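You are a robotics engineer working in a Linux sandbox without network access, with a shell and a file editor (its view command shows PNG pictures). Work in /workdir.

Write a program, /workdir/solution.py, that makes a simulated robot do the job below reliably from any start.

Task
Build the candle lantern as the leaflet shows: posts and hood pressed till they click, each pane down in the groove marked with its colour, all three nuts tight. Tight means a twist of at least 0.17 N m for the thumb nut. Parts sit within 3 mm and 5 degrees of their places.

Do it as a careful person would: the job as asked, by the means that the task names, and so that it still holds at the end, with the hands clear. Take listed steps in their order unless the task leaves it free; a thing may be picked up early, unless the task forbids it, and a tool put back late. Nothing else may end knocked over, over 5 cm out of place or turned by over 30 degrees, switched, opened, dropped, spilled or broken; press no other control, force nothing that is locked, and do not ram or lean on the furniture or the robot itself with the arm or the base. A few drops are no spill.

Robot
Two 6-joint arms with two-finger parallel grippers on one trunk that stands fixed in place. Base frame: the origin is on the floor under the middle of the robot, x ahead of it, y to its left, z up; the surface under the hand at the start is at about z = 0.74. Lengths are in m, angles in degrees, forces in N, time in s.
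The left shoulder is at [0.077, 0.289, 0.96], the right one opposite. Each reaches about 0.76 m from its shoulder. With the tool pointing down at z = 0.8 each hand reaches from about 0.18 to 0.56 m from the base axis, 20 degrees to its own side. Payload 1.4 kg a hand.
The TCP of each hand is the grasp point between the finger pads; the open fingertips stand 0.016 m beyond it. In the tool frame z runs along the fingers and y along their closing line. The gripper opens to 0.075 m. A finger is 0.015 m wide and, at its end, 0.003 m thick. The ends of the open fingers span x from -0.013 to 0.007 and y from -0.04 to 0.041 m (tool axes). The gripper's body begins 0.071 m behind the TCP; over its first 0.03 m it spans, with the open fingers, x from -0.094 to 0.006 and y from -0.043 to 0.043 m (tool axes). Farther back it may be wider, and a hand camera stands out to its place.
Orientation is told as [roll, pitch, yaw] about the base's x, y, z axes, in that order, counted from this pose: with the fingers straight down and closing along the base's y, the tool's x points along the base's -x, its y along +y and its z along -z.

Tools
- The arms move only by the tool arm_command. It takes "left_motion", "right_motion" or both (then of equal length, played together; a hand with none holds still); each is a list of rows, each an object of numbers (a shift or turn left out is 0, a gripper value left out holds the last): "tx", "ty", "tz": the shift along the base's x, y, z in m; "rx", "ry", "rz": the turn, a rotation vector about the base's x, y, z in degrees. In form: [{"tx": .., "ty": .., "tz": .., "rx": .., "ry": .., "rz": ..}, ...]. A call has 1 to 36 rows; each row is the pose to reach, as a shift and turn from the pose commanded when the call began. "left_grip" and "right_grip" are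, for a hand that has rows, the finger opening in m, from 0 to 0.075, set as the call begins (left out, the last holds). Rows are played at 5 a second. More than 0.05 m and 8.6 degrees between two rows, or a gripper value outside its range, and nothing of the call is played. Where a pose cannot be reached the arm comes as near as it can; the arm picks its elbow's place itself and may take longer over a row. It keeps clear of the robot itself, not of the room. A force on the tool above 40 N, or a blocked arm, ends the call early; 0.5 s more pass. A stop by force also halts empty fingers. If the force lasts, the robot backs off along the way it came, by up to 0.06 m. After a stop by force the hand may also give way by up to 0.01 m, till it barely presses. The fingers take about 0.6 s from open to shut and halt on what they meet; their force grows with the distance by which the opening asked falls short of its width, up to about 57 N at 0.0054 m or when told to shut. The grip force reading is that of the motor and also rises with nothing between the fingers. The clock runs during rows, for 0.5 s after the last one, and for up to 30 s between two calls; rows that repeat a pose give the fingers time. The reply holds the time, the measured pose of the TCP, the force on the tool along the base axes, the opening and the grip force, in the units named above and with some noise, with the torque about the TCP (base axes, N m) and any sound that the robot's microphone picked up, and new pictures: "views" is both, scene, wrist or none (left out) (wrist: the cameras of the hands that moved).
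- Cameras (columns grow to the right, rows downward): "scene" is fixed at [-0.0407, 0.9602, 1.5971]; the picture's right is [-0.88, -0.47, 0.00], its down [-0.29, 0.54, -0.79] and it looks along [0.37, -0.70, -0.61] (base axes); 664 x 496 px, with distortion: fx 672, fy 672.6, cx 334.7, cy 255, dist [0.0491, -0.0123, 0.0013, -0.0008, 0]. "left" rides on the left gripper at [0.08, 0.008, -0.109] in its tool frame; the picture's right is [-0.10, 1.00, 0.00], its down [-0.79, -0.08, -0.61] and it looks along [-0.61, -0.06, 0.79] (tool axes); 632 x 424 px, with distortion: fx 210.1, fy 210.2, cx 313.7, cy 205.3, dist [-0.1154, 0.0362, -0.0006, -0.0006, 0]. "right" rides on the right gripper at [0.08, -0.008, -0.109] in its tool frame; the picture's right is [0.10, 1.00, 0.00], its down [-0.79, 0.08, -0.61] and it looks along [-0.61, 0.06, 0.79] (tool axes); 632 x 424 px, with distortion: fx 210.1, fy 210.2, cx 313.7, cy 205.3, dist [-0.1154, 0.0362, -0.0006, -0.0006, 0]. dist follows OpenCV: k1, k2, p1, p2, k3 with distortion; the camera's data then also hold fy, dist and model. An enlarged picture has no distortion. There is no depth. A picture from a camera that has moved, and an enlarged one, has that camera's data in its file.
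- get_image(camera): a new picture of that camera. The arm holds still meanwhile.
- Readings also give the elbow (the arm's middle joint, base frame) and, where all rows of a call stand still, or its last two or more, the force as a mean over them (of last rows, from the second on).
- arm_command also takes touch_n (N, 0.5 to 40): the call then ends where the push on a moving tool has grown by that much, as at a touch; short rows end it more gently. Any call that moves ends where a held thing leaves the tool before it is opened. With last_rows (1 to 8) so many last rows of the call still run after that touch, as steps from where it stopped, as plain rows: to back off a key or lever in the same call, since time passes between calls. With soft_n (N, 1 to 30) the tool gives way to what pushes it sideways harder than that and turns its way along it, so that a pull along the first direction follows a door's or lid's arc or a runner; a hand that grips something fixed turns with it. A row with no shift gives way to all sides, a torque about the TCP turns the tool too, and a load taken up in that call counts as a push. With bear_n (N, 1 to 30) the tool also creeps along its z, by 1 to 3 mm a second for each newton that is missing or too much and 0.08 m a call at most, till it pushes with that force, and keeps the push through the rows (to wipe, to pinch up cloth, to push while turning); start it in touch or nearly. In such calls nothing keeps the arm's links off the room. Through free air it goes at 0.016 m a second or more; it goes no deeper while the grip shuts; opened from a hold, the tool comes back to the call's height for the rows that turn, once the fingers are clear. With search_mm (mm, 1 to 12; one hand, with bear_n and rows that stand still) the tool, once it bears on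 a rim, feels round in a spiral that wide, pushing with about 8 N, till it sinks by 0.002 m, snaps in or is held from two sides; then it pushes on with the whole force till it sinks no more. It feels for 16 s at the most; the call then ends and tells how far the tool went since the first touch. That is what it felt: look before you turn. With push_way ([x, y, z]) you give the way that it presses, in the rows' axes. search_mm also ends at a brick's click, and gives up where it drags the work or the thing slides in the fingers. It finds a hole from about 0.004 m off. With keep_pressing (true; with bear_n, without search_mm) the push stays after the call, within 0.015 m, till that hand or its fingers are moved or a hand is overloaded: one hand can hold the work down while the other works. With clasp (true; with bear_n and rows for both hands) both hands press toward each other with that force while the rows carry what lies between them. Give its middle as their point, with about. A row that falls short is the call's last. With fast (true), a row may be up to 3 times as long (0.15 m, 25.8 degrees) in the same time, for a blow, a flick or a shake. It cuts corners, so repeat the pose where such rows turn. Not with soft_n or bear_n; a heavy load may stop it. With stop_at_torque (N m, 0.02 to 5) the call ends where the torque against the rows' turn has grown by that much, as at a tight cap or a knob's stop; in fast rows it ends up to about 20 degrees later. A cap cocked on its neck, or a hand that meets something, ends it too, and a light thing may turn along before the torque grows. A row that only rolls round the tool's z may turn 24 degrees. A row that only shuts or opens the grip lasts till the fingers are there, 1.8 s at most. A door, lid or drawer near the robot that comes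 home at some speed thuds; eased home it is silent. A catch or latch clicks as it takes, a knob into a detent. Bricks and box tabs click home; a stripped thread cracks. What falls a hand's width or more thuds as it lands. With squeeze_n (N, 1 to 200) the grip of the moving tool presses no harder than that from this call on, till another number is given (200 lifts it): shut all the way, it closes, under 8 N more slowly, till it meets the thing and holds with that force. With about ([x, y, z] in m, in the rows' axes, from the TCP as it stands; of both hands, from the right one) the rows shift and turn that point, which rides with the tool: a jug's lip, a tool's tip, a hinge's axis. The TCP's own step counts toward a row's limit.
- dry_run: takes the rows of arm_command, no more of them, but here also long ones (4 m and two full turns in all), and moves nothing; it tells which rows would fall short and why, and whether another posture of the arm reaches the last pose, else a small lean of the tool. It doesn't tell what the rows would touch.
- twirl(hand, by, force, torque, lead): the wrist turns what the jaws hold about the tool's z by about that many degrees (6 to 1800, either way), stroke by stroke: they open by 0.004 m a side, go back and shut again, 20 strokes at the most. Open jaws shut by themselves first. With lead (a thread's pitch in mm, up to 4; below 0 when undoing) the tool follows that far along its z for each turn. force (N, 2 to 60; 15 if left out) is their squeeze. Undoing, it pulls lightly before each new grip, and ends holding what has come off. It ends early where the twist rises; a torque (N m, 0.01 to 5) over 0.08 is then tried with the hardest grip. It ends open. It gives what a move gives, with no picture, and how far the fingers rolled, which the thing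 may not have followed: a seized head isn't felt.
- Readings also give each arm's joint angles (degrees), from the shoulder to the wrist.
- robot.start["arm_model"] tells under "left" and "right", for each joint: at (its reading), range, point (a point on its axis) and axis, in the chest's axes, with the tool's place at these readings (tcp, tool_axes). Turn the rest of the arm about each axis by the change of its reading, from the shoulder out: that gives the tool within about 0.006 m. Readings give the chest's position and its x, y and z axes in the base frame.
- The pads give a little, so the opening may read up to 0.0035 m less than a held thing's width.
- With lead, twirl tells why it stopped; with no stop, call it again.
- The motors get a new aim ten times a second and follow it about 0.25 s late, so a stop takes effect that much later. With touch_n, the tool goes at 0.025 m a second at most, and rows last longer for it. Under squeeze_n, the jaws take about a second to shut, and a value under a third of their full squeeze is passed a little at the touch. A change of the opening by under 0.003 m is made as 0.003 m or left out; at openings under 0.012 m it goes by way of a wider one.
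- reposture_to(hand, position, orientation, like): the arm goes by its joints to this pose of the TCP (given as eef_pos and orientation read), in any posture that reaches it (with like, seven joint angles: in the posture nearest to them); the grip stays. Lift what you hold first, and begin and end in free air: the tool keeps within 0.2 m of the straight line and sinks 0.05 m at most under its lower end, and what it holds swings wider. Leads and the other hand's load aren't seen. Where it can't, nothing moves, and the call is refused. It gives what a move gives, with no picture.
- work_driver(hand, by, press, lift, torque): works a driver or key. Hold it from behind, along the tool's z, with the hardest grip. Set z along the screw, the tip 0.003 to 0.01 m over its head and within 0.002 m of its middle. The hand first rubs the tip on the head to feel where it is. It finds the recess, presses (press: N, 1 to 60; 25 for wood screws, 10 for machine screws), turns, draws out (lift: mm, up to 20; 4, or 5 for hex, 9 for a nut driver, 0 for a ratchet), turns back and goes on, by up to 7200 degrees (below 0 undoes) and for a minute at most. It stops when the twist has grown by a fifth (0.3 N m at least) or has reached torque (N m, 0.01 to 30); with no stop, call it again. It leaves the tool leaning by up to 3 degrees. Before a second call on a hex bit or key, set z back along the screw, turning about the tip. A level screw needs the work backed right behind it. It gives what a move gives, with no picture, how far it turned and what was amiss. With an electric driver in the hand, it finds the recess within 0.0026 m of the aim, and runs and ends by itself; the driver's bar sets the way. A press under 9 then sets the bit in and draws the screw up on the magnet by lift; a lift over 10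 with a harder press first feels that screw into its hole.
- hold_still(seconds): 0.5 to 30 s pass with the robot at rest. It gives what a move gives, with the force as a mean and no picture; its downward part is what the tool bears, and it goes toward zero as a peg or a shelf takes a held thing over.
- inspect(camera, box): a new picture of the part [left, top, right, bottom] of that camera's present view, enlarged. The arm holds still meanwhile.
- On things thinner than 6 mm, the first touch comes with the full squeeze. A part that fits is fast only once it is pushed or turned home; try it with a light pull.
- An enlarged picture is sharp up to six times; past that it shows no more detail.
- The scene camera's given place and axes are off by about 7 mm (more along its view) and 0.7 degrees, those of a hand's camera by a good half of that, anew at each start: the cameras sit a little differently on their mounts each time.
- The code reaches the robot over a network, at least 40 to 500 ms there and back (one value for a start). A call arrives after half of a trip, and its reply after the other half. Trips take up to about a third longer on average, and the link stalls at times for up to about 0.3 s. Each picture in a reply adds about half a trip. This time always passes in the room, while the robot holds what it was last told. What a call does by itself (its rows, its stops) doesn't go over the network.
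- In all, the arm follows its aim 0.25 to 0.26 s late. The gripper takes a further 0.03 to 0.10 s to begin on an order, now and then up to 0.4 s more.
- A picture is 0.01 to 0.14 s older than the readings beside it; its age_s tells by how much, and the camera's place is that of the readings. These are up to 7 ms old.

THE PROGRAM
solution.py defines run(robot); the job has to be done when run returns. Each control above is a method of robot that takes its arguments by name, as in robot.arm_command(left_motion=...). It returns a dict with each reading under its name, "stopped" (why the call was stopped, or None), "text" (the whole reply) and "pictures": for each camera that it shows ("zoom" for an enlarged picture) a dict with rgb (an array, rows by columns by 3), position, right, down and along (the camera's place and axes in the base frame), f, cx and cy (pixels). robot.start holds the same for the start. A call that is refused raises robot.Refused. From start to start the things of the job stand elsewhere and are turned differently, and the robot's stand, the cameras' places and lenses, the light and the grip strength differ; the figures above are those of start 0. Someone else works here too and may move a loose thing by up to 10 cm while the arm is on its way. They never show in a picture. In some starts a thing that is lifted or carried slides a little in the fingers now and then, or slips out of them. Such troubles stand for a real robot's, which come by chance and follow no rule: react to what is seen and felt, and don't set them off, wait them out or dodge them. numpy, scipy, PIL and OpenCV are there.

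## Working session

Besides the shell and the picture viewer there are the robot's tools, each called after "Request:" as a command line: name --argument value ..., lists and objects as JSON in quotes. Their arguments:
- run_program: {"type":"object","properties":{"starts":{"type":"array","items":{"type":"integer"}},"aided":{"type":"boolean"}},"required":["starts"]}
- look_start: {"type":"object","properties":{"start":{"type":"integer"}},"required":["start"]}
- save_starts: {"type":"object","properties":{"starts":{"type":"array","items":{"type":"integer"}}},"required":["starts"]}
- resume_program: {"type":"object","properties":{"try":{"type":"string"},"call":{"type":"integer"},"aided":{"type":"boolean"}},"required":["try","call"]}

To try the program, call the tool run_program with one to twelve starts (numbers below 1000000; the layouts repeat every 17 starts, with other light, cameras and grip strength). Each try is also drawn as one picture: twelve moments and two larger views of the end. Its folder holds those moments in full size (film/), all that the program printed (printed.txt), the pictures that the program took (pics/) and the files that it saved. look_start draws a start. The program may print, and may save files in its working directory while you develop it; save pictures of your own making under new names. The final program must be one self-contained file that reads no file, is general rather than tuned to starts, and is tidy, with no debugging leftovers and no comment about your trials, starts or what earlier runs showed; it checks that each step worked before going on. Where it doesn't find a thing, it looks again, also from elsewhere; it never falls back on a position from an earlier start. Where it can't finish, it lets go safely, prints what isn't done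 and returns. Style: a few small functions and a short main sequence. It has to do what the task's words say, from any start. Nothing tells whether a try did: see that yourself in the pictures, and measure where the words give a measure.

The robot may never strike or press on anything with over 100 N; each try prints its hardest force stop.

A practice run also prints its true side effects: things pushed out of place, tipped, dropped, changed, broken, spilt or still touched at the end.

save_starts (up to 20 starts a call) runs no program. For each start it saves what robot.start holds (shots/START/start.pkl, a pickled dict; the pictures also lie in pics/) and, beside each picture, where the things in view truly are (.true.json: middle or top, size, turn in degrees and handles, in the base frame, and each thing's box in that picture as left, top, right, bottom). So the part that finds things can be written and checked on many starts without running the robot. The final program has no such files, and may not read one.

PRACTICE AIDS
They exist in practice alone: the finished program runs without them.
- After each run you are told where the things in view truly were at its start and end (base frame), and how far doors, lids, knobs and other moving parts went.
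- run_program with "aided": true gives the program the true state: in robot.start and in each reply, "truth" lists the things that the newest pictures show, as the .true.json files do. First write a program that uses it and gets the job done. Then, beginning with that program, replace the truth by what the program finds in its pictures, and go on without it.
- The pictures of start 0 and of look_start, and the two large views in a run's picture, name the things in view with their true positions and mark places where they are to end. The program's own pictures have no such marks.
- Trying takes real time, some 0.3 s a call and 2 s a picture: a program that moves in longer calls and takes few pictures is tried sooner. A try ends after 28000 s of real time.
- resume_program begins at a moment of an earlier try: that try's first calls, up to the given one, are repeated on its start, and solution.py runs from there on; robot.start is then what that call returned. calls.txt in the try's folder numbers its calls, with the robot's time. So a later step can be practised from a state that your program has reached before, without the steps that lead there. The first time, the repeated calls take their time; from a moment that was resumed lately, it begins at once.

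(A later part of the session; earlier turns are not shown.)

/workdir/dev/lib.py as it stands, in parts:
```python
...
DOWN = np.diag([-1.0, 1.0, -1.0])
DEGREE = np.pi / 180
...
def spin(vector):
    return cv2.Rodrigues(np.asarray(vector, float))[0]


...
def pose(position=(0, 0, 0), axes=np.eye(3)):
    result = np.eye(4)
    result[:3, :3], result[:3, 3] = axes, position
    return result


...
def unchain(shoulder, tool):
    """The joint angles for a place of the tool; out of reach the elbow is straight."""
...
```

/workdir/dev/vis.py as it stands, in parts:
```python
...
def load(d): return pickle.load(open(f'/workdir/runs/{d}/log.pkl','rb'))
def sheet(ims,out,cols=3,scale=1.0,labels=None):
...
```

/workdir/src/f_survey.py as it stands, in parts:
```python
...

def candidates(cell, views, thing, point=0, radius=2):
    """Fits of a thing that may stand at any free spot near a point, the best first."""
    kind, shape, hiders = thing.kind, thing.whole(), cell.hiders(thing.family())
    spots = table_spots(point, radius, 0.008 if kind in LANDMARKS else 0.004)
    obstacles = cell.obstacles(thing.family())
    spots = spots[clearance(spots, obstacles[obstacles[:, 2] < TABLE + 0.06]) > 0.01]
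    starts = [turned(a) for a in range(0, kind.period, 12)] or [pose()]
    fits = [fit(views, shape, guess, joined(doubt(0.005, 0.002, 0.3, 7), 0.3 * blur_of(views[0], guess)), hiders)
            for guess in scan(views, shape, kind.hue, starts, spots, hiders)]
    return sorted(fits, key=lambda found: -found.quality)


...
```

Request:
run_program --starts '[1,9]'

```text
start 1: the program ran to its end; ended at 148 s after 84 calls; force stops 0; side effects: none; picture: runs/011_start1/film.png
truly, at the start (base frame, m): lantern base middle [0.515, 0.05, 0.815], turned -8.0 degrees; column sleeve middle [0.37, -0.226, 0.804], turned -99.0 degrees; column sleeve middle [0.365, -0.262, 0.804], turned -99.0 degrees; column sleeve middle [0.359, -0.297, 0.804], turned -99.0 degrees; candle cup middle [0.421, -0.409, 0.749], turned -116.0 degrees; lantern candle middle [0.551, 0.512, 0.775], turned 127.0 degrees; slotted frame middle [0.601, 0.276, 0.746], turned -95.0 degrees; orange pane middle [0.364, 0.381, 0.808], turned 13.0 degrees; teal pane middle [0.372, 0.346, 0.808], turned 13.0 degrees; orange pane middle [0.396, 0.24, 0.808], turned 13.0 degrees; teal pane middle [0.38, 0.311, 0.808], turned 13.0 degrees; orange pane middle [0.388, 0.276, 0.808], turned 13.0 degrees; teal pane middle [0.405, 0.205, 0.808], turned 13.0 degrees; copper roof middle [0.626, -0.234, 0.773], turned 100.0 degrees; corner post middle [0.386, -0.119, 0.804], turned -99.0 degrees; thumb nut middle [0.351, -0.045, 0.747], turned 97.0 degrees
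truly, at the end (base frame, m): lantern base middle [0.515, 0.05, 0.815], turned -8.0 degrees; column sleeve middle [0.37, -0.226, 0.804], turned -99.0 degrees; column sleeve middle [0.365, -0.262, 0.804], turned -99.0 degrees; column sleeve middle [0.359, -0.297, 0.804], turned -99.0 degrees; candle cup middle [0.421, -0.409, 0.749], turned -116.0 degrees; lantern candle middle [0.551, 0.512, 0.775], turned 127.0 degrees; slotted frame middle [0.601, 0.276, 0.746], turned -95.0 degrees; orange pane middle [0.364, 0.381, 0.808], turned 13.0 degrees; teal pane middle [0.372, 0.346, 0.808], turned 13.0 degrees; orange pane middle [0.396, 0.24, 0.808], turned 13.0 degrees; teal pane middle [0.38, 0.311, 0.808], turned 13.0 degrees; orange pane middle [0.388, 0.276, 0.808], turned 13.0 degrees; teal pane middle [0.405, 0.205, 0.808], turned 13.0 degrees; copper roof middle [0.626, -0.234, 0.773], turned 100.0 degrees; corner post middle [0.386, -0.119, 0.804], turned -99.0 degrees; thumb nut middle [0.351, -0.045, 0.747], turned 97.0 degrees
^^^^^^
                            borderMode=cv2.BORDER_REPLICATE) for k in (-1.5, 0, 1.5)) / 3
                            ^^^^^^^^^^^^^^^^^^^^^^^^^^^^^^^^
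cv2.error: OpenCV(4.12.0) /io/opencv/modules/imgproc/src/imgwarp.cpp:1703: error: (-215:Assertion failed) !_map1.empty() in function 'remap'

start 9: the program ran to its end; ended at 194 s after 107 calls; force stops 0; side effects: none; picture: runs/011_start9/film.png
truly, at the start (base frame, m): lantern base middle [0.52, 0.077, 0.815], turned -2.0 degrees; column sleeve middle [0.484, -0.202, 0.804], turned -92.0 degrees; column sleeve middle [0.483, -0.238, 0.804], turned -92.0 degrees; column sleeve middle [0.481, -0.274, 0.804], turned -92.0 degrees; candle cup middle [0.664, -0.384, 0.749], turned -43.0 degrees; lantern candle middle [0.63, 0.435, 0.775], turned -89.0 degrees; slotted frame middle [0.643, 0.292, 0.746], turned -179.0 degrees; orange pane middle [0.446, 0.426, 0.808], turned 8.0 degrees; teal pane middle [0.451, 0.391, 0.808], turned 8.0 degrees; orange pane middle [0.465, 0.284, 0.808], turned 8.0 degrees; teal pane middle [0.456, 0.355, 0.808], turned 8.0 degrees; orange pane middle [0.46, 0.319, 0.808], turned 8.0 degrees; teal pane middle [0.47, 0.248, 0.808], turned 8.0 degrees; copper roof middle [0.669, -0.17, 0.773], turned -168.0 degrees; corner post middle [0.489, -0.094, 0.804], turned -92.0 degrees; thumb nut middle [0.375, -0.051, 0.747], turned 41.0 degrees
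truly, at the end (base frame, m): lantern base middle [0.52, 0.077, 0.815], turned -2.0 degrees; column sleeve middle [0.484, -0.202, 0.804], turned -92.0 degrees; column sleeve middle [0.483, -0.238, 0.804], turned -92.0 degrees; column sleeve middle [0.481, -0.274, 0.804], turned -92.0 degrees; candle cup middle [0.664, -0.384, 0.749], turned -43.0 degrees; lantern candle middle [0.63, 0.435, 0.775], turned -89.0 degrees; slotted frame middle [0.643, 0.292, 0.746], turned -179.0 degrees; orange pane middle [0.446, 0.426, 0.808], turned 8.0 degrees; teal pane middle [0.451, 0.391, 0.808], turned 8.0 degrees; orange pane middle [0.465, 0.284, 0.808], turned 8.0 degrees; teal pane middle [0.456, 0.355, 0.808], turned 8.0 degrees; orange pane middle [0.46, 0.319, 0.808], turned 8.0 degrees; teal pane middle [0.47, 0.248, 0.808], turned 8.0 degrees; copper roof middle [0.669, -0.17, 0.773], turned -168.0 degrees; corner post middle [0.489, -0.094, 0.804], turned -92.0 degrees; thumb nut middle [0.375, -0.051, 0.747], turned 41.0 degrees
```

```bash
cd /workdir; grep -v candidates runs/011_start9/log.txt | cut -c1-150 | sed 's/  */ /g' | grep -v '^\[.*\] \(left\|right\|scene\) [a-z ]* \[' | head -90; grep candidates runs/011_start9/log.txt | cut -d' ' -f5-16 | cut -c1-95| sed 's/  */ /g; s/candidates//' ; echo; grep -v candidates runs/011_start1/log.txt | cut -c1-150 | sed 's/  */ /g' | grep -B12 -A12 Traceback
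```

```text
[c8 7s cpu18] fit#19 note_scene roof scene q=0.78 at [ 0.675 -0.1736 0.7246] d [ 1.8 -2.3 -15.4] [ 0.1 -0.2 0. ]
[c9 7s cpu18] fit#20 note_scene post rack scene q=0.74 at [ 0.4843 -0.1839 0.7402] d [-6.1 0.6 0.2] [ 0. 0. -0.1]
[c10 7s cpu19] fit#21 note_scene base scene q=0.76 at [0.5218 0.0764 0.7392] d [-6.8 1.4 -0.8] [0.1 0. 0. ]
[c11 7s cpu19] fit#22 note_scene frame scene q=0.73 at [0.6472 0.2904 0.738 ] d [-5.5 1.3 -2. ] [-0.1 -0. -0. ]
[c12 7s cpu19] fit#23 note_scene pane rack scene q=0.58 at [0.4622 0.3392 0.7399] d [-6.4 2.9 -0.1] [1. 0. 0.1]
[c14 30s cpu20] fit#24 calibrate_arm base left q=0.94 at [0.5145 0.1197 0.9586] d [ 4.7 -3.8 -3.3] [-0.4 -0.1 0.1]
[c15 30s cpu20] fit#25 calibrate_arm base left q=0.70 at [0.5197 0.0703 0.734 ] d [-2.5 -6.8 -6. ] [-1. 1.4 4.1]
[c17 34s cpu21] fit#26 calibrate_arm base left q=0.92 at [0.3561 0.1259 0.9757] d [ 0.1 -0. -0. ] [-0. -0. -0.1]
[c18 34s cpu21] fit#27 calibrate_arm base left q=0.70 at [0.5181 0.0751 0.7427] d [-0.3 -2.2 2.7] [-0.8 0.1 0.3]
[c20 38s cpu21] fit#28 calibrate_arm base left q=0.73 at [0.5169 0.0771 0.7408] d [-0.1 -1.7 0.8] [-0. 0.2 -0.4]
[c22 42s cpu22] fit#29 calibrate_arm pane rack left q=0.47 at [0.4579 0.3395 0.7416] d [-0.5 1. 1.6] [ 1.7 -0.2 0. ]
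[c24 46s cpu22] fit#30 calibrate_arm frame left q=0.69 at [0.6432 0.2914 0.7393] d [ 0.2 2.4 -0.7] [-0.1 -0.1 0.2]
[c26 49s cpu22] fit#31 calibrate_arm pane rack left q=0.55 at [0.457 0.3385 0.7406] d [-1.4 3.2 0.6] [0.2 0.2 0.1]
[c28 52s cpu23] fit#32 calibrate_arm base left q=0.73 at [0.5181 0.0745 0.7398] d [ 0.7 -1.8 -0.2] [-0.2 0.1 -0.2]
[c30 57s cpu23] fit#33 calibrate_arm frame left q=0.66 at [0.6435 0.2904 0.74 ] d [ 1.2 0.6 -0. ] [-0.1 -0.2 0. ]
[c32 62s cpu23] fit#34 calibrate_arm pane rack left q=0.57 at [0.4577 0.3333 0.7394] d [ 0.4 -3.1 -0.6] [ 0. 0.1 -0.3]
[c34 66s cpu24] fit#35 calibrate_arm base left q=0.67 at [0.5169 0.0762 0.7402] d [-0.1 0.3 0.2] [ 0. -0. 0.1]
[c36 68s cpu24] fit#36 calibrate_arm base left q=0.71 at [0.5169 0.0764 0.7405] d [-0.1 0.4 0.5] [-0. -0.1 0. ]
[c38 71s cpu24] fit#37 calibrate_arm base left q=0.72 at [0.5173 0.0753 0.74 ] d [ 0.3 -0.7 0. ] [-0.1 0.1 -0.1]
[c40 74s cpu25] fit#38 calibrate_arm frame left q=0.70 at [0.6418 0.2907 0.7398] d [-0.3 0.6 -0.2] [-0. -0.1 0. ]
[c43 82s cpu25] fit#39 calibrate_arm base right q=0.93 at [0.438 0.0291 0.9659] d [ 0.6 3.7 -3.3] [0.5 0.4 0.3]
[c44 82s cpu26] fit#40 calibrate_arm base right q=0.66 at [0.5133 0.0803 0.7284] d [ -3.5 4.2 -11.6] [-0.7 1. 2.8]
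[c46 86s cpu26] fit#41 calibrate_arm base right q=0.91 at [0.3801 0.1047 0.9911] d [-0. 0. 0.1] [ 0. -0.1 0.2]
[c47 86s cpu26] fit#42 calibrate_arm base right q=0.72 at [0.5229 0.0806 0.7432] d [3.8 1.8 3.2] [ 0.6 -0.5 0.2]
[c49 90s cpu27] fit#43 calibrate_arm base right q=0.72 at [0.523 0.0796 0.7424] d [ 1.9 -0.7 2.4] [ 0. -0. -0.2]
[c51 94s cpu27] fit#44 calibrate_arm post rack right q=0.53 at [ 0.4866 -0.1839 0.7392] d [ 0.7 -1.9 -0.8] [-0.3 0.2 -0.4]
[c53 97s cpu27] fit#45 calibrate_arm roof right q=0.69 at [ 0.6707 -0.1677 0.7415] d [0.7 1.1 1.5] [-0.1 -0.2 0.2]
[c55 100s cpu28] fit#46 calibrate_arm post rack right q=0.71 at [ 0.486 -0.1838 0.7396] d [-0.3 -0.9 -0.4] [-0. -0. -0.]
[c57 104s cpu28] fit#47 calibrate_arm roof right q=0.69 at [ 0.6695 -0.1692 0.7397] d [-0.8 -0.7 -0.3] [ 0.1 0.1 -0.2]
[c59 107s cpu28] fit#48 calibrate_arm post rack right q=0.73 at [ 0.484 -0.1846 0.7405] d [-2.3 -1.7 0.5] [-0.1 0.1 0.2]
[c61 111s cpu29] fit#49 calibrate_arm base right q=0.75 at [0.5213 0.0778 0.7402] d [ 0.8 -1.3 0.2] [-0.1 0. -0.1]
[c63 114s cpu29] fit#50 calibrate_arm base right q=0.70 at [0.5208 0.0783 0.7397] d [ 0. -1. -0.3] [-0.1 0.1 0. ]
[c65 116s cpu29] fit#51 calibrate_arm base right q=0.72 at [0.5215 0.0785 0.7397] d [ 0.6 -0.9 -0.3] [-0.1 -0. 0. ]
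[c67 119s cpu30] fit#52 calibrate_arm roof right q=0.69 at [ 0.6715 -0.1712 0.74 ] d [ 1.2 -3.5 0. ] [-0. -0.1 -0.2]
[c69 123s cpu30] fit#53 calibrate_arm base right q=0.71 at [0.5211 0.0788 0.7403] d [ 0.3 -0.6 0.3] [-0.1 0.1 0. ]
[c72 132s cpu31] fit#54 settle base left q=0.72 at [0.5203 0.0779 0.7399] d [-0.6 -1.6 -0.1] [-0.1 0. -0.2]
[c72 132s cpu31] settle [0.7194 0.4831]
[c75 140s cpu31] fit#55 settle roof right q=0.69 at [ 0.6701 -0.1667 0.74 ] d [-0.6 1.3 0. ] [ 0. -0. 0.1]
[c75 140s cpu31] settle [0.6949 0.624 ]
[c77 143s cpu31] fit#56 settle pane rack left q=0.50 at [0.4584 0.3391 0.7388] d [-0.6 0.8 -1.2] [0.7 0.2 0.1]
[c77 143s cpu32] settle [0.4431 0.5053 0.4302]
[c79 146s cpu32] fit#57 settle post rack right q=0.67 at [ 0.4858 -0.1817 0.7399] d [-0.7 0.2 -0.1] [0. 0.1 0. ]
[c79 146s cpu32] settle [0.5373 0.5129 0.6658 0.6179 0.573 0.5493]
[c82 152s cpu32] fit#58 read_colours base left q=0.72 at [0.5204 0.0783 0.7396] d [-0.5 -1.2 -0.4] [-0.1 0. -0.1]
[c82 152s cpu32] votes [ 0.732 -0.8 0.6667 -0.8 0.7898 -0.8 ]
[c84 155s cpu33] fit#59 read_colours pane rack left q=0.51 at [0.4587 0.3399 0.7392] d [-0.3 1.5 -0.8] [0.7 0.2 0.2]
[c84 155s cpu33] votes [-0.9121 0.9561 0.7953 -0.5079 0.0156 0.9729]
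[c86 158s cpu33] fit#60 read_colours pane rack left q=0.49 at [0.4583 0.3387 0.7389] d [-0.7 0.4 -1.1] [0.6 0.1 0.1]
[c86 158s cpu33] votes [-1.1337 1.9009 1.7098 -0.2597 0.121 1.9451]
[c88 161s cpu33] fit#61 read_colours pane rack left q=0.51 at [0.4592 0.3374 0.7392] d [ 0.2 -1. -0.8] [ 0.6 -0. -0.1]
[c88 161s cpu33] votes [-1.8471 2.7968 2.503 -1.1797 -0.347 2.8416]
[c90 164s cpu34] fit#62 read_colours pane rack left q=0.50 at [0.4582 0.3406 0.7404] d [-0.8 2.3 0.4] [0.5 0. 0. ]
[c90 164s cpu34] votes [-2.7459 3.7533 3.4733 -1.7432 -0.5467 3.7256]
[c107 194s cpu43] left 
 [[ 0.36 1.3 0.08 0.68 -0.91 -4.27]
 [ 0. 0.03 0. 0.34 0.22 -0. ]
 [ 0. 0. 0. -0.05 0.05 -0. ]
 [-0.14 -0.03 -0. -0.01 -0.04 -0.03]
 [-0.08 -0.17 -0.02 0.17 -0.23 -0. ]] 
 [ 3.2 -0.8 0.7 -0.5 -25.9 0.6 -1.9 1.1 -6.1 2.2 2.8 3.1] [0.1917 0.5519 0.3608 0.4777 0.1378 0.3332] [ 0.1216 -0.0438 0.0406 -0.136
[c107 194s cpu43] right 
 [[-0.06 -0.09 -0.73 -0.13 -0.03 -1.92]
 [ 0. 0.06 0.02 0.26 0.48 0. ]
 [ 0. -0. -0. 0.13 0.16 0. ]
 [-0.1 -0.04 -0.01 -0.03 -0.05 -0.03]
 [-0.11 0.01 0.16 0.06 0.02 -0.01]] 
 [-1.8 1.5 -0.7 1.1 -5.5 -0.1 -1.4 1.2 -3.6 -8. -7.2 -8.8] [0.191 0.7363 0.71 0.4271 0.2851 0.2132] [-0.0773 0.1456 -0.2074 -0.0395 -0.0756 -0
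[c107 194s cpu43] roof [ 0.6708 -0.1679 0.74 ] 71.6
[c107 194s cpu43] post rack [ 0.4865 -0.1819 0.74 ] -2.2
[c107 194s cpu43] base [0.5209 0.0796 0.74 ] -2.2
[c107 194s cpu43] frame [0.6437 0.295 0.74 ] 0.9
[c107 194s cpu43] pane rack [0.459 0.3384 0.74 ] 98.0
[c107 194s cpu43] cup [ 0.6656 -0.3818 0.74 ] 0.3
[c107 194s cpu43] hood [ 0.4085 -0.2962 0.74 ] 0.0
[c107 194s cpu43] nut [0.3947 0.0071 0.74 ] 0.1
[c107 194s cpu43] nut [ 0.3758 -0.0478 0.74 ] 0.0
[c107 194s cpu43] candle [0.631 0.437 0.74 ] 0.0
[c107 194s cpu43] nut [0.3863 0.1715 0.74 ] 0.0
[c107 194s cpu43] edge 0.352 {30: np.True_, 90: np.False_, 150: np.True_, 210: np.False_, 270: np.True_, 330: np.False_} [np.False_, np.True_, np.True
 fit#1  base scene+scene+scene q=0.73 at [0.5286 0.075 0.7237] d
 fit#2  base scene+scene+scene q=0.46 at [0.6529 0.2891 0.7218] d [
 fit#3  base scene+scene+scene q=0.18 at [ 0.6605 -0.1587 0.7442]
 fit#4  base scene+scene+scene q=0.10 at [ 0.2842 -0.1492 0.7394]
 fit#5  roof scene+scene+scene q=0.81 at [ 0.6732 -0.1714 0.7283]
 fit#6  frame scene+scene+scene q=0.75 at [0.6527 0.2891 0.7258] d [
 fit#7  frame scene+scene+scene q=0.49 at [0.5261 0.0768 0.7324] d [-1.9
 fit#8  frame scene+scene+scene q=0.31 at [ 0.6733 -0.1716 0.7301]
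 fit#9  post rack scene+scene+scene q=0.75 at [ 0.4904 -0.1845 
 fit#10  post rack scene+scene+scene q=0.62 at [ 0.488 -0.2194
 fit#11  post rack scene+scene+scene q=0.59 at [ 0.4915 -0.1477 
 fit#12  post rack scene+scene+scene q=0.60 at [ 0.4883 -0.2199 
 fit#13  post rack scene+scene+scene q=0.48 at [ 0.4927 -0.111 
 fit#14  pane rack scene+scene+scene q=0.56 at [0.4686 0.3363 0.7245] d
 fit#15  pane rack scene+scene+scene q=0.51 at [0.464 0.3718 0.7251]
 fit#16  pane rack scene+scene+scene q=0.48 at [0.4593 0.4074 0.7259] d
 fit#17  pane rack scene+scene+scene q=0.21 at [ 0.4827 -0.1972 
 fit#18  pane rack scene+scene+scene q=0.23 at [ 0.4899 -0.1203 
 fit#63  cup scene+scene+scene+left+right+left+right q=0.59 at [ 0.6656 -0.3818 0.73
 fit#64  hood scene+scene+scene+left+right+left+right q=0.67 at [ 0.4085 -0.2962 0.7
 fit#65  hood scene+scene+scene+left+right+left+right q=0.28 at [0.8273 0.0331 0.7378
 fit#66  hood scene+scene+scene+left+right+left+right q=0.38 at [0.8227 0.142 0.7418
 fit#67  hood scene+scene+scene+left+right+left+right q=0.27 at [0.8262 0.0593 0.7356
 fit#68  nut scene+scene+scene+left+right+left+right q=0.67 at [0.3947 0.0071 0.7402]
 fit#69  nut scene+scene+scene+left+right+left+right q=0.66 at [ 0.3758 -0.0478 0.74
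 fit#70  nut scene+scene+scene+left+right+left+right q=0.31 at [ 0.5194 -0.2578 0.74
 fit#71  nut scene+scene+scene+left+right+left+right q=0.20 at [ 0.517 -0.2963 
 fit#72  nut scene+scene+scene+left+right+left+right q=0.39 at [0.8153 0.1526 0.7421]
 fit#73  candle scene+scene+scene+left+right+left+right q=0.42 at [0.785 0.3849 0.73
 fit#74  candle scene+scene+scene+left+right+left+right q=0.42 at [0.7829 0.3847 0.74
 fit#75  candle scene+scene+scene+left+right+left+right q=0.35 at [0.7947 0.386 0.74
 fit#76  candle scene+scene+scene+left+right+left+right q=0.66 at [0.631 0.437 0.73
 fit#77  candle scene+scene+scene+left+right+left+right q=0.26 at [0.8142 0.3888 0.73
 fit#78  nut scene+scene+scene+left+right+left+right+left+right q=0.60 at [0.3863 0.1
 fit#79  nut scene+scene+scene+left+right+left+right+left+right q=0.28 at [ 0.5209 -0
 fit#80  nut scene+scene+scene+left+right+left+right+left+right q=0.13 at [ 0.5181 -0
 fit#81  nut scene+scene+scene+left+right+left+right+left+right q=0.38 at [0.8172 0.1
 fit#82  nut scene+scene+scene+left+right+left+right+left+right q=0.11 at [ 0.5352 -0

[c63 117s cpu30] fit#60 calibrate_arm roof right q=0.70 at [ 0.6259 -0.2329 0.74 ] d [-0. 0.9 -0. ] [ 0.1 0.1 -0. ]
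[c65 122s cpu30] fit#61 calibrate_arm base right q=0.74 at [0.5143 0.0502 0.7403] d [ 0.1 -0.1 0.3] [-0.1 0.1 0. ]
[c67 126s cpu30] fit#62 calibrate_arm post rack right q=0.73 at [ 0.3724 -0.2093 0.7398] d [-0.7 -1.1 -0.2] [-0.1 0.2 -0.1]
[c69 131s cpu31] fit#63 calibrate_arm base right q=0.73 at [0.5144 0.0504 0.7394] d [ 0. -0. -0.6] [-0.1 0.1 0. ]
[c71 134s cpu31] fit#64 calibrate_arm base right q=0.72 at [0.5162 0.0487 0.74 ] d [ 1.8 -1.9 0. ] [-0. -0.1 -0.2]
[c73 137s cpu31] fit#65 calibrate_arm roof right q=0.74 at [ 0.6246 -0.2326 0.7394] d [-1.5 0.5 -0.6] [-0. 0. 0.]
[c75 139s cpu32] fit#66 calibrate_arm base right q=0.75 at [0.5145 0.0505 0.7406] d [ 0. -0.1 0.6] [-0.2 -0.2 0.1]
[c79 143s cpu32] fit#67 settle base left q=0.65 at [0.5157 0.0516 0.7405] d [1.2 1.1 0.5] [-0.1 -0. 0.2]
[c79 143s cpu32] settle [0.653 0.4842]
[c81 145s cpu33] fit#68 settle roof right q=0.74 at [ 0.6253 -0.2319 0.7395] d [-0.5 0.7 -0.5] [ 0. -0. 0.]
[c81 145s cpu33] settle [0.7416 0.6594]
[c84 148s cpu33] fit#69 settle pane rack left q=0.00 at [0.3838 0.2941 0.74 ] d [0. 0. 0.] [0. 0. 0.]
[c84 148s cpu33] Traceback (most recent call last):
 File "solution.py", line 1337, in run
 cell=Cell(robot);survey(cell)
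 ~~~~~~^^^^^^
 File "solution.py", line 1260, in survey
 settle(cell, *cell.all(PANE_RACK), [pose((k * PITCH, 0, 0)) for k in (-1, 0, 1)])
 ~~~~~~^^^^^^^^^^^^^^^^^^^^^^^^^^^^^^^^^^^^^^^^^^^^^^^^^^^^^^^^^^^^^^^^^^^^^^^^^^^
 File "solution.py", line 1182, in settle
 scores += np.array([Outline(view, shape, p, hiders).measure(p, 1)[2].mean() for p in place @ changes])
 ~~~~~~~~~~~~~~~~~~~~~~~~~~~~~~~~~~~~~~~^^^^^^
 File "solution.py", line 452, in measure
 offsets, strengths = self.view.crossings(pixels, normals, int(2.5 * width) + 1, self.contrast)
 ~~~~~~~~~~~~~~~~~~~^^^^^^^^^^^^^^^^^^^^^^^^^^^^^^^^^^^^^^^^^^^^^^^^^^^^^^
```

```bash
cd /workdir; cat > dev/fv.py <<'E'
import sys,cv2,vis
# fv.py rundir cols scale n1 n2 ...
d,cols,scale=sys.argv[1],int(sys.argv[2]),float(sys.argv[3]);ns=[n for a in sys.argv[4:] for n in (range(int(a.split('-')[0]),int(a.split('-')[-1])+1))]
vis.sheet([cv2.imread(f'/workdir/runs/{d}/fits/{n:03d}.jpg')[...,::-1] for n in ns],'a.png',cols,scale,ns)
E
cd dev; python3 fv.py 011_start1 3 .8 67 68 69; tail -4 ../runs/011_start1/calls.txt | cut -c1-300; grep 'pane rack' ../runs/011_start1/log.txt | cut -c1-130
```

```text
81 145.3 s inspect
82 146.8 s arm_command
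83 147.9 s arm_command
84 148.2 s inspect
[c7 8s cpu14]   fit#14 candidates pane rack scene+scene+scene q=0.27 at [ 0.3273 -0.1898  0.7495] d [-0.7  2.2  9.5] [ 0.1 -0.2 -1
[c7 8s cpu14]   fit#15 candidates pane rack scene+scene+scene q=0.27 at [ 0.334  -0.1996  0.7353] d [-10.   24.4  -4.7] [ 1.1 -0.6
[c7 8s cpu15]   fit#16 candidates pane rack scene+scene+scene q=0.17 at [ 0.3787 -0.1949  0.7458] d [18.7 -2.9  5.8] [-0.  -0.1 10
[c7 8s cpu15]   fit#17 candidates pane rack scene+scene+scene q=0.18 at [ 0.3374 -0.1503  0.7386] d [ 1.4  9.7 -1.4] [-0.   0.1 -7
[c7 8s cpu15]   fit#18 candidates pane rack scene+scene+scene q=0.20 at [ 0.3746 -0.1555  0.7411] d [6.6 4.5 1.1] [ 0.4 -0.1 -1.1]
[c9 27s cpu18]   fit#25 candidates pane rack left q=0.16 at [0.4072 0.1946 0.7546] d [-0.8  2.6 14.6] [0.1 0.8 2.7]
[c9 27s cpu18]   fit#26 candidates pane rack left q=0.37 at [0.3785 0.3326 0.7386] d [ 2.5  4.6 -1.4] [ 1.3  0.3 -7. ]
[c9 27s cpu18]   fit#27 candidates pane rack left q=0.46 at [0.3848 0.2988 0.738 ] d [ 8.8 10.8 -2. ] [ 2.1  0.5 -7. ]
[c9 27s cpu19]   fit#28 candidates pane rack left q=0.30 at [0.372  0.3671 0.7392] d [ 4.  -0.9 -0.8] [ 1.  -0.   4.8]
[c9 27s cpu19]   fit#29 candidates pane rack left q=0.20 at [0.4293 0.1611 0.7251] d [-10.7  17.1 -14.9] [ 2.6  0.3 -0.1]
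[c14 27s cpu20]   fit#34 note_scene pane rack scene q=0.52 at [0.3818 0.2929 0.7437] d [-3.  -6.   3.7] [0.6 0.1 1.9]
[c24 52s cpu23]   fit#40 calibrate_arm pane rack left q=0.48 at [0.383 0.291 0.741] d [0.1 2.5 1. ] [ 1.2 -0.  -0.2]
[c28 61s cpu23]   fit#42 calibrate_arm pane rack left q=0.57 at [0.3813 0.2907 0.7406] d [-1.5  2.9  0.6] [0.4 0.5 0.1]
[c34 71s cpu24]   fit#45 calibrate_arm pane rack left q=0.00 at [0.3829 0.2898 0.74  ] d [0. 0. 0.] [0. 0. 0.]
[c38 75s cpu25]   fit#47 calibrate_arm pane rack left q=0.00 at [0.3828 0.2898 0.74  ] d [0. 0. 0.] [0. 0. 0.]
[c40 77s cpu25]   fit#48 calibrate_arm pane rack left q=0.70 at [0.383 0.29  0.74 ] d [ 0.3  0.3 -0. ] [ 0.  -0.  -0.2]
[c84 148s cpu33]   fit#69 settle pane rack left q=0.00 at [0.3838 0.2941 0.74  ] d [0. 0. 0.] [0. 0. 0.]
[c84 148s cpu33] scene pane rack [ 0.9 -0.2 -2.1  0.5  3.6 -0.4]
[c84 148s cpu33] left pane rack [ 1.6 -1.  -0.1  0.6  3.8  0. ]
[c84 148s cpu33] left pane rack [-2.6  1.7 -1.1 -1.2  2.6 -0.4]
[c84 148s cpu33] left pane rack [-0.3 -0.1  0.   0.   0.1  0.2]
[c84 148s cpu33] pane rack [0.3838 0.2941 0.74  ] 103.1
```

View /workdir/tmp/a.png

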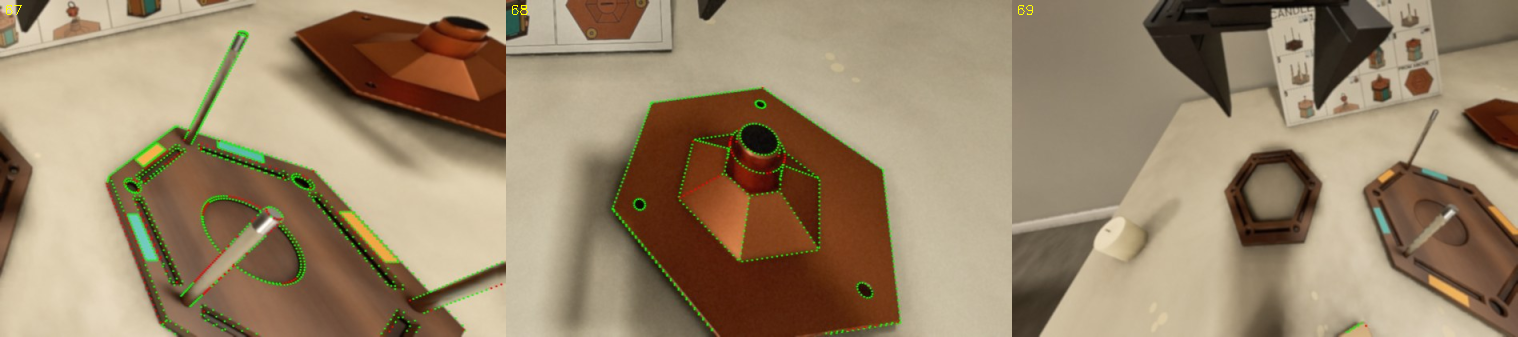

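```bash
cd /workdir/dev; cat > tape.py <<'E'
import pickle,cv2,numpy as np
def tape(d):
    f=open(f'/workdir/runs/{d}/tape.pkl','rb');out=[]
    while True:
        try: out.append(pickle.load(f))
        except EOFError: return out
def img(p): return cv2.imdecode(p['rgb'],1)
E
python3 - <<'E'
from tape import *
np.set_printoptions(precision=3,suppress=True)
T=tape('011_start1')
L=T[0][2]['pictures']['left'];print(L['f'],L['cx'],L['cy'],L['dist'])
for n in (34,38,40,79,81,84):
    name,k,r=T[n];p=r['pictures']['zoom']
    print(n,k,p['f'],p['cx'],p['cy'],np.array(p['position']),np.array(p['along']),'rays',-p['cx']/p['f'],(632-p['cx'])/p['f'],-p['cy']/p['f'],(421-p['cy'])/p['f'])
print(T[82][1].keys(),T[83][1].keys(),T[83][2]['left_eef_pos'],T[83][2]['left_orientation'])
E
```

```text
210.1 313.7 205.3 [-0.115  0.036 -0.001 -0.001  0.   ]
34 {'camera': 'left', 'box': [88, 0, 632, 60]} 231.3 271.1 335.4 [0.435 0.229 1.064] [ 0.833  0.051 -0.551] rays -1.1720709035884134 1.5603112840466924 -1.4500648508430607 0.3700821444012106
38 {'camera': 'left', 'box': [78, 0, 632, 60]} 227.3 277.3 329.8 [0.438 0.23  1.061] [ 0.831  0.052 -0.555] rays -1.2199736031676198 1.5604927408710954 -1.4509458864936207 0.4012318521777386
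40 {'camera': 'left', 'box': [80, 0, 632, 60]} 228.1 276.1 330.9 [0.438 0.23  1.061] [ 0.831  0.052 -0.554] rays -1.2104340201665937 1.5602805786935554 -1.4506795265234547 0.39500219202104353
79 {'camera': 'left', 'box': [0, 0, 216, 210]} 384.4 712.1 411.5 [0.442 0.241 1.06 ] [ 0.835  0.01  -0.55 ] rays -1.8524973985431843 -0.20837669094693034 -1.070499479708637 0.024713839750260147
81 {'camera': 'right', 'box': [166, 44, 304, 180]} 586.0 554.7 491.8 [ 0.431 -0.155  1.062] [ 0.856  0.106 -0.506] rays -0.9465870307167237 0.13191126279863474 -0.8392491467576793 -0.12081911262798636
84 {'camera': 'left', 'box': [12, 0, 632, 60]} 206.8 309.2 300.1 [0.443 0.24  1.059] [ 0.835  0.011 -0.55 ] rays -1.495164410058027 1.5609284332688587 -1.4511605415860735 0.5846228239845259
dict_keys(['right_motion']) dict_keys(['left_motion', 'left_grip']) [0.5537, 0.2421, 0.982] [9.6, -19.0, -4.3]
```

```bash
cd /workdir/dev; python3 - <<'E'
from tape import *
np.set_printoptions(precision=3,suppress=True,linewidth=200)
T=tape('011_start1')
for n in list(range(27,44))+[78,83]:
    name,k,r=T[n]
    if name=='inspect': continue
    m=k.get('left_motion')
    if m: print(n,len(m),np.array(list(m[-1].values())),r['left_eef_pos'],r['left_orientation'],r['left_joint angles'],r['stopped'],r['time_s'])
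print(T[33][2]['text'])
E
```

```text
27 9 [ -0.174   0.001   0.06    3.881   6.449 -26.831] [0.3783, 0.3225, 1.0314] [6.4, -7.5, -95.9] [-0.5, 5.1, 0.0, 86.9, 82.4, 81.9, -95.6] None 61.1
29 10 [  0.112  -0.193   0.019 -19.557  -5.811   1.901] [0.4828, 0.1338, 1.0503] [14.9, -26.2, -96.2] [18.7, 27.5, 0.0, 55.7, 75.2, 68.8, -69.9] None 64.7
31 15 [ 0.068  0.115 -0.08   0.762  6.988 88.701] [0.5523, 0.2411, 0.9655] [9.9, -21.4, -6.5] [10.3, 44.8, 0.0, 46.2, 68.3, 101.3, 3.6] None 69.3
33 14 [ -0.203  -0.048   0.003 -11.402  -1.569  70.926] [0.546, 0.2357, 0.9863] [8.0, -18.9, 0.0] [10.5, 55.2, 0.0, 21.2, 86.5, 101.3, 10.1] None 71.4
35 18 [  0.068  -0.171   0.057  -7.34    0.544 -50.103] [0.5471, 0.2352, 0.983] [8.1, -18.5, -0.1] [10.5, 56.5, 0.0, 19.4, 87.3, 101.3, 10.1] None 73.0
37 23 [ -0.184   0.2    -0.042  10.519 -29.596  10.658] [0.5483, 0.237, 0.9832] [8.1, -18.7, 0.0] [10.3, 56.9, 0.0, 18.5, 87.5, 101.3, 9.9] None 74.9
39 31 [  0.158   0.034   0.024 -42.067  28.573  60.531] [0.5484, 0.2371, 0.9832] [8.1, -18.7, 0.0] [10.3, 56.9, 0.0, 18.5, 87.5, 101.3, 9.9] None 76.7
41 26 [  0.042  -0.247  -0.027  18.16  -18.675 -57.592] [0.551, 0.2377, 0.9838] [8.8, -19.1, -2.3] [10.4, 57.2, 0.0, 17.8, 87.3, 101.4, 7.8] None 78.5
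43 19 [ -0.066   0.012  -0.005  25.206  -7.196 -35.892] [0.5515, 0.2392, 0.9833] [9.1, -18.9, -3.1] [10.3, 57.3, 0.0, 17.8, 87.2, 101.4, 6.9] None 80.4
78 27 [  0.21   -0.401  -0.055  -0.457 -32.265 -64.748] [0.5536, 0.2422, 0.9825] [9.6, -18.9, -4.4] [10.0, 57.7, 0.0, 17.3, 87.0, 101.4, 5.5] None 143.2
83 18 [-0.053  0.222  0.     8.559 29.121 28.475] [0.5537, 0.2421, 0.982] [9.6, -19.0, -4.3] [10.0, 57.6, 0.0, 17.7, 86.7, 101.4, 5.5] None 147.9
time_s: 71.4
left_eef_pos: [0.546, 0.2357, 0.9863]
left_orientation: [8.0, -18.9, 0.0]
left_wrist_force: [-5.9, 0.2, -1.1]
left_ft_torque: [0.0, -0.02, -0.08]
left_grip_width: 0.075
left_grasp_force: 0.0
left_joint angles: [10.5, 55.2, 0.0, 21.2, 86.5, 101.3, 10.1]
left_elbow: [0.2929, 0.257, 1.111]
left hand out of reach, approached as far as the arm can: row 2 (row 2: joint 4 at its end (1 is at the shoulder); short by 0.011 m and 5.0 degrees)
right_eef_pos: [0.2353, -0.4683, 1.0205]
right_orientation: [0.0, -5.0, -35.4]
right_wrist_force: [0.4, -0.3, -0.1]
right_ft_torque: [-0.02, 0.0, -0.03]
right_grip_width: 0.075
right_grasp_force: 0.0
right_joint angles: [-43.0, -0.7, 0.0, 95.4, 80.4, 89.3, -7.5]
right_elbow: [0.072, -0.3109, 1.2241]
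left joints allow a turn about the tool's z of: [130.0, -110.0]
chest position: [0.0, -0.0, 0.9601]
chest axes: [[1.0, 0.0, 0.0], [0.0, 1.0, 0.0], [0.0, 0.0, 1.0]]
```

```bash
cd /workdir/dev; python3 - <<'E'
from tape import *
from lib import *
T=tape('011_start1')
for j in T[0][2]['arm_model']['left']['joints']: print(j)
sh=pose((.06,.3,.96))
for n in (0,27,29,31,33,39):
    r=T[n][2];axes = Rotation.from_euler('xyz', r['left_orientation'], degrees=True).as_matrix() @ DOWN
    print((unchain(sh,pose(r['left_eef_pos'],axes))/DEGREE).round(1),r['left_joint angles'])
import glob
for d in ('011_start1','011_start9'):
  print({l for x in tape(d)[1:] for l in x[2]['text'].split('\n') if ':' not in l[:22] and 'allow a turn' not in l}.__len__())
print(T[3][2].keys())
E
grep -n "lim\|LIM" kin.py | head
```

```text
Traceback (most recent call last):
  File "<stdin>", line 4, in <module>
KeyError: 'joints'
```

```bash
cd /workdir/dev; python3 - <<'E'
from tape import *
from lib import *
T=tape('011_start1')
print(T[0][2]['arm_model']['left'])
sh=pose((.06,.3,.96))
for n in (0,27,29,31,33,39):
    r=T[n][2];axes = Rotation.from_euler('xyz', r['left_orientation'], degrees=True).as_matrix() @ DOWN
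    print((unchain(sh,pose(r['left_eef_pos'],axes))/DEGREE).round(1),r['left_joint angles'])
print([k for k in T[3][2].keys() if not k.startswith(('left','right'))])
E
grep -n "lim\|LIM" kin.py | head
```

```text
{'at': [-27.48, 6.04, 0.0, 102.87, 71.39, 90.72, -27.29], 'range': [[-148.0, 173.0], [-88.0, 118.0], [0.0, 0.0], [2.0, 175.0], [-88.0, 88.0], [2.0, 178.0], [-118.0, 118.0]], 'point': [[0.06, 0.3, -0.0409], [0.0778, 0.3092, 0.0], [0.0778, 0.3092, 0.0], [0.1024, 0.322, 0.2625], [0.3253, 0.4379, 0.2399], [0.36, 0.456, 0.1657], [0.3246, 0.4381, 0.1306]], 'axis': [[0.0, 0.0, -1.0], [-0.4614, 0.8872, 0.0], [0.0, 0.0, 0.0], [-0.4614, 0.8872, 0.0], [-0.4614, 0.8872, 0.0], [0.8872, 0.4614, -0.0051], [0.0103, -0.0088, 0.9999]], 'slides': [False, False, False, False, False, False, False], 'tcp': [0.2792, 0.4391, 0.0001], 'tool_axes': [[-0.9999, -0.0032, 0.0103], [-0.0031, 1.0, 0.0088], [-0.0103, 0.0088, -0.9999]]}
[ 27.5   6.   12.9 -18.6   0.7 -27.3] [-27.5, 6.0, 0.0, 102.9, 71.4, 90.7, -27.3]
[  0.5   5.1  -3.2  -7.5  -8.1 -95.6] [-0.5, 5.1, 0.0, 86.9, 82.4, 81.9, -95.6]
[-18.8  27.5 -34.2 -14.9 -21.1 -69.9] [18.7, 27.5, 0.0, 55.7, 75.2, 68.8, -69.9]
[-10.3  44.7 -43.7 -21.7  11.3   3.6] [10.3, 44.8, 0.0, 46.2, 68.3, 101.3, 3.6]
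[-10.4  54.9 -68.4  -3.8  11.2  10.1] [10.5, 55.2, 0.0, 21.2, 86.5, 101.3, 10.1]
[-10.3  57.6 -72.9  -1.7  11.3   9.9] [10.3, 56.9, 0.0, 18.5, 87.5, 101.3, 9.9]
['stopped', 'text', 'time_s', 'chest position', 'chest axes', 'pictures']
```

```bash
cd /workdir/dev; python3 - <<'E'
from tape import *
from lib import *
T=tape('011_start1')
sh=pose((.06,.3,.96))
def P(r): return pose(r['left_eef_pos'],Rotation.from_euler('xyz', r['left_orientation'], degrees=True).as_matrix() @ DOWN)
A=P(T[0][2])
for n in range(1,34):
    name,k,r=T[n];m=k.get('left_motion')
    if not m: continue
    L=[]
    for row in m:
        v=np.array(list(row.values()));L.append(pose(A[:3,3]+v[:3],spin(v[3:]*DEGREE)@A[:3,:3]))
    A=L[-1];print(n,((unchain(sh,A)-unchain(sh,P(r)))/DEGREE).round(1),r['time_s'],len(m))
for l in L[:6]: print((unchain(sh,l)/DEGREE).round(1),l[:3,3])
E
```

```text
3 [ 0.3 -0.7 -0.3  0.2 -0.3  0.4] 4.6 8
8 [-0.3  0.8 -1.3 -0.   0.5  0.4] 26.8 11
15 [-0.4  1.6 -1.9 -0.1 -0.4 -0.1] 37.9 10
18 [-0.5 -0.6  0.7 -1.   0.5  0.6] 42.5 11
21 [-0.2  1.  -1.1  0.8  0.5  0.5] 47.5 12
23 [10.2 -7.8  8.3 -1.6 -8.4 -8.7] 52.5 19
25 [ 2.4 -6.4 15.2 -9.4 -6.8 -5.1] 57.6 17
27 [ 4.5 -2.7  6.6 -1.4 -7.  -7.4] 61.1 9
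29 [ 2.2 -5.3 13.1 -8.4 -7.8 -4.3] 64.7 10
31 [  0.2 -12.9  25.8 -20.2  -0.1  -3.3] 69.3 15
33 [-15.  -49.4  81.6 -14.4  13.1  81.9] 71.4 14
[-10.8  36.  -27.6 -31.7  11.8   5.9] [0.5373 0.2394 0.9618]
[-11.5  40.1 -37.3 -21.4  12.5  11.5] [0.529  0.2328 0.9704]
[-12.9  36.6 -32.2 -21.1  13.7  19.5] [0.5096 0.2229 0.972 ]
[-14.3  33.2 -27.2 -20.8  14.8  27.6] [0.4901 0.2142 0.9731]
[-15.7  29.7 -22.1 -20.5  16.   35.6] [0.4706 0.2069 0.9735]
[-17.1  26.3 -17.1 -20.1  17.2  43.7] [0.4511 0.2009 0.9733]
```

```bash
cd /workdir/dev; python3 - <<'E'
from tape import *
from lib import *
T=tape('011_start1')
sh=pose((.06,.3,.96))
for d in ('011_start1','011_start9'):
  for n,x in enumerate(tape(d)[1:36],1):
    for l in x[2]['text'].split('\n'):
        if not l.startswith(('left_','right_','chest','time_s')) and 'allow a turn' not in l: print(d,n,l[:250])
def P(r): return pose(r['left_eef_pos'],Rotation.from_euler('xyz', r['left_orientation'], degrees=True).as_matrix() @ DOWN)
A=P(T[0][2])
for n in range(1,24):
    name,k,r=T[n];m=k.get('left_motion')
    if not m: continue
    L=[]
    for row in m:
        v=np.array(list(row.values()));L.append(pose(A[:3,3]+v[:3],spin(v[3:]*DEGREE)@A[:3,:3]))
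    A=L[-1]
for l in L[-6:]: print((unchain(sh,l)/DEGREE).round(1),l[:3,3])
print(unchain(sh,P(T[23][2]))/DEGREE)
E
```

```text
011_start1 5 2.18 times; it has an f, cx and cy of its own
011_start1 6 2.37 times; it has an f, cx and cy of its own
011_start1 7 2.56 times; it has an f, cx and cy of its own
011_start1 9 1.51 times; it has an f, cx and cy of its own
011_start1 10 6.56 times; it has an f, cx and cy of its own
011_start1 11 4.75 times; it has an f, cx and cy of its own
011_start1 12 4.89 times; it has an f, cx and cy of its own
011_start1 13 5.94 times; it has an f, cx and cy of its own
011_start1 14 3.97 times; it has an f, cx and cy of its own
011_start1 16 2.98 times; it has an f, cx and cy of its own
011_start1 17 1.60 times; it has an f, cx and cy of its own
011_start1 19 3.00 times; it has an f, cx and cy of its own
011_start1 20 1.98 times; it has an f, cx and cy of its own
011_start1 22 2.27 times; it has an f, cx and cy of its own
011_start1 23 left hand out of reach, approached as far as the arm can: row 17 (row 17: the arm would meet the robot's body; short by 0.021 m and 7.0 degrees)
011_start1 24 2.14 times; it has an f, cx and cy of its own
011_start1 26 3.20 times; it has an f, cx and cy of its own
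011_start1 28 2.16 times; it has an f, cx and cy of its own
011_start1 30 2.43 times; it has an f, cx and cy of its own
011_start1 32 2.85 times; it has an f, cx and cy of its own
011_start1 33 left hand out of reach, approached as far as the arm can: row 2 (row 2: joint 4 at its end (1 is at the shoulder); short by 0.011 m and 5.0 degrees)
011_start1 34 1.10 times; it has an f, cx and cy of its own
011_start1 35 left hand out of reach, approached as far as the arm can: row 1 (row 1: joint 4 at its end (1 is at the shoulder); short by 0.032 m and 7.0 degrees)
011_start9 5 1.85 times; it has an f, cx and cy of its own
011_start9 6 1.89 times; it has an f, cx and cy of its own
011_start9 7 2.09 times; it has an f, cx and cy of its own
011_start9 8 5.31 times; it has an f, cx and cy of its own
011_start9 9 3.87 times; it has an f, cx and cy of its own
011_start9 10 3.84 times; it has an f, cx and cy of its own
011_start9 11 4.82 times; it has an f, cx and cy of its own
011_start9 12 3.05 times; it has an f, cx and cy of its own
011_start9 14 2.96 times; it has an f, cx and cy of its own
011_start9 15 1.62 times; it has an f, cx and cy of its own
011_start9 17 3.12 times; it has an f, cx and cy of its own
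011_start9 18 1.99 times; it has an f, cx and cy of its own
011_start9 20 2.26 times; it has an f, cx and cy of its own
011_start9 22 2.22 times; it has an f, cx and cy of its own
011_start9 24 3.04 times; it has an f, cx and cy of its own
011_start9 26 2.17 times; it has an f, cx and cy of its own
011_start9 28 2.34 times; it has an f, cx and cy of its own
011_start9 30 2.69 times; it has an f, cx and cy of its own
011_start9 32 1.98 times; it has an f, cx and cy of its own
011_start9 34 2.62 times; it has an f, cx and cy of its own
[ 29.3 -31.9  31.8 -28.2 -25.9   1.3] [0.2637 0.3302 1.027 ]
[ 37.1 -39.   38.8 -29.7 -32.   -5. ] [0.2457 0.3342 1.0156]
[ 44.9 -46.   45.9 -31.1 -38.1 -11.4] [0.2319 0.336  1.0021]
[ 52.7 -53.1  52.9 -32.6 -44.2 -17.7] [0.2224 0.3374 0.9867]
[ 52.7 -53.1  52.9 -32.6 -44.2 -17.7] [0.2224 0.3374 0.9867]
[ 52.7 -53.1  52.9 -32.6 -44.2 -17.7] [0.2224 0.3374 0.9867]
[ 42.4602 -45.3202  44.6026 -30.9976 -35.8622  -9.0615]
```

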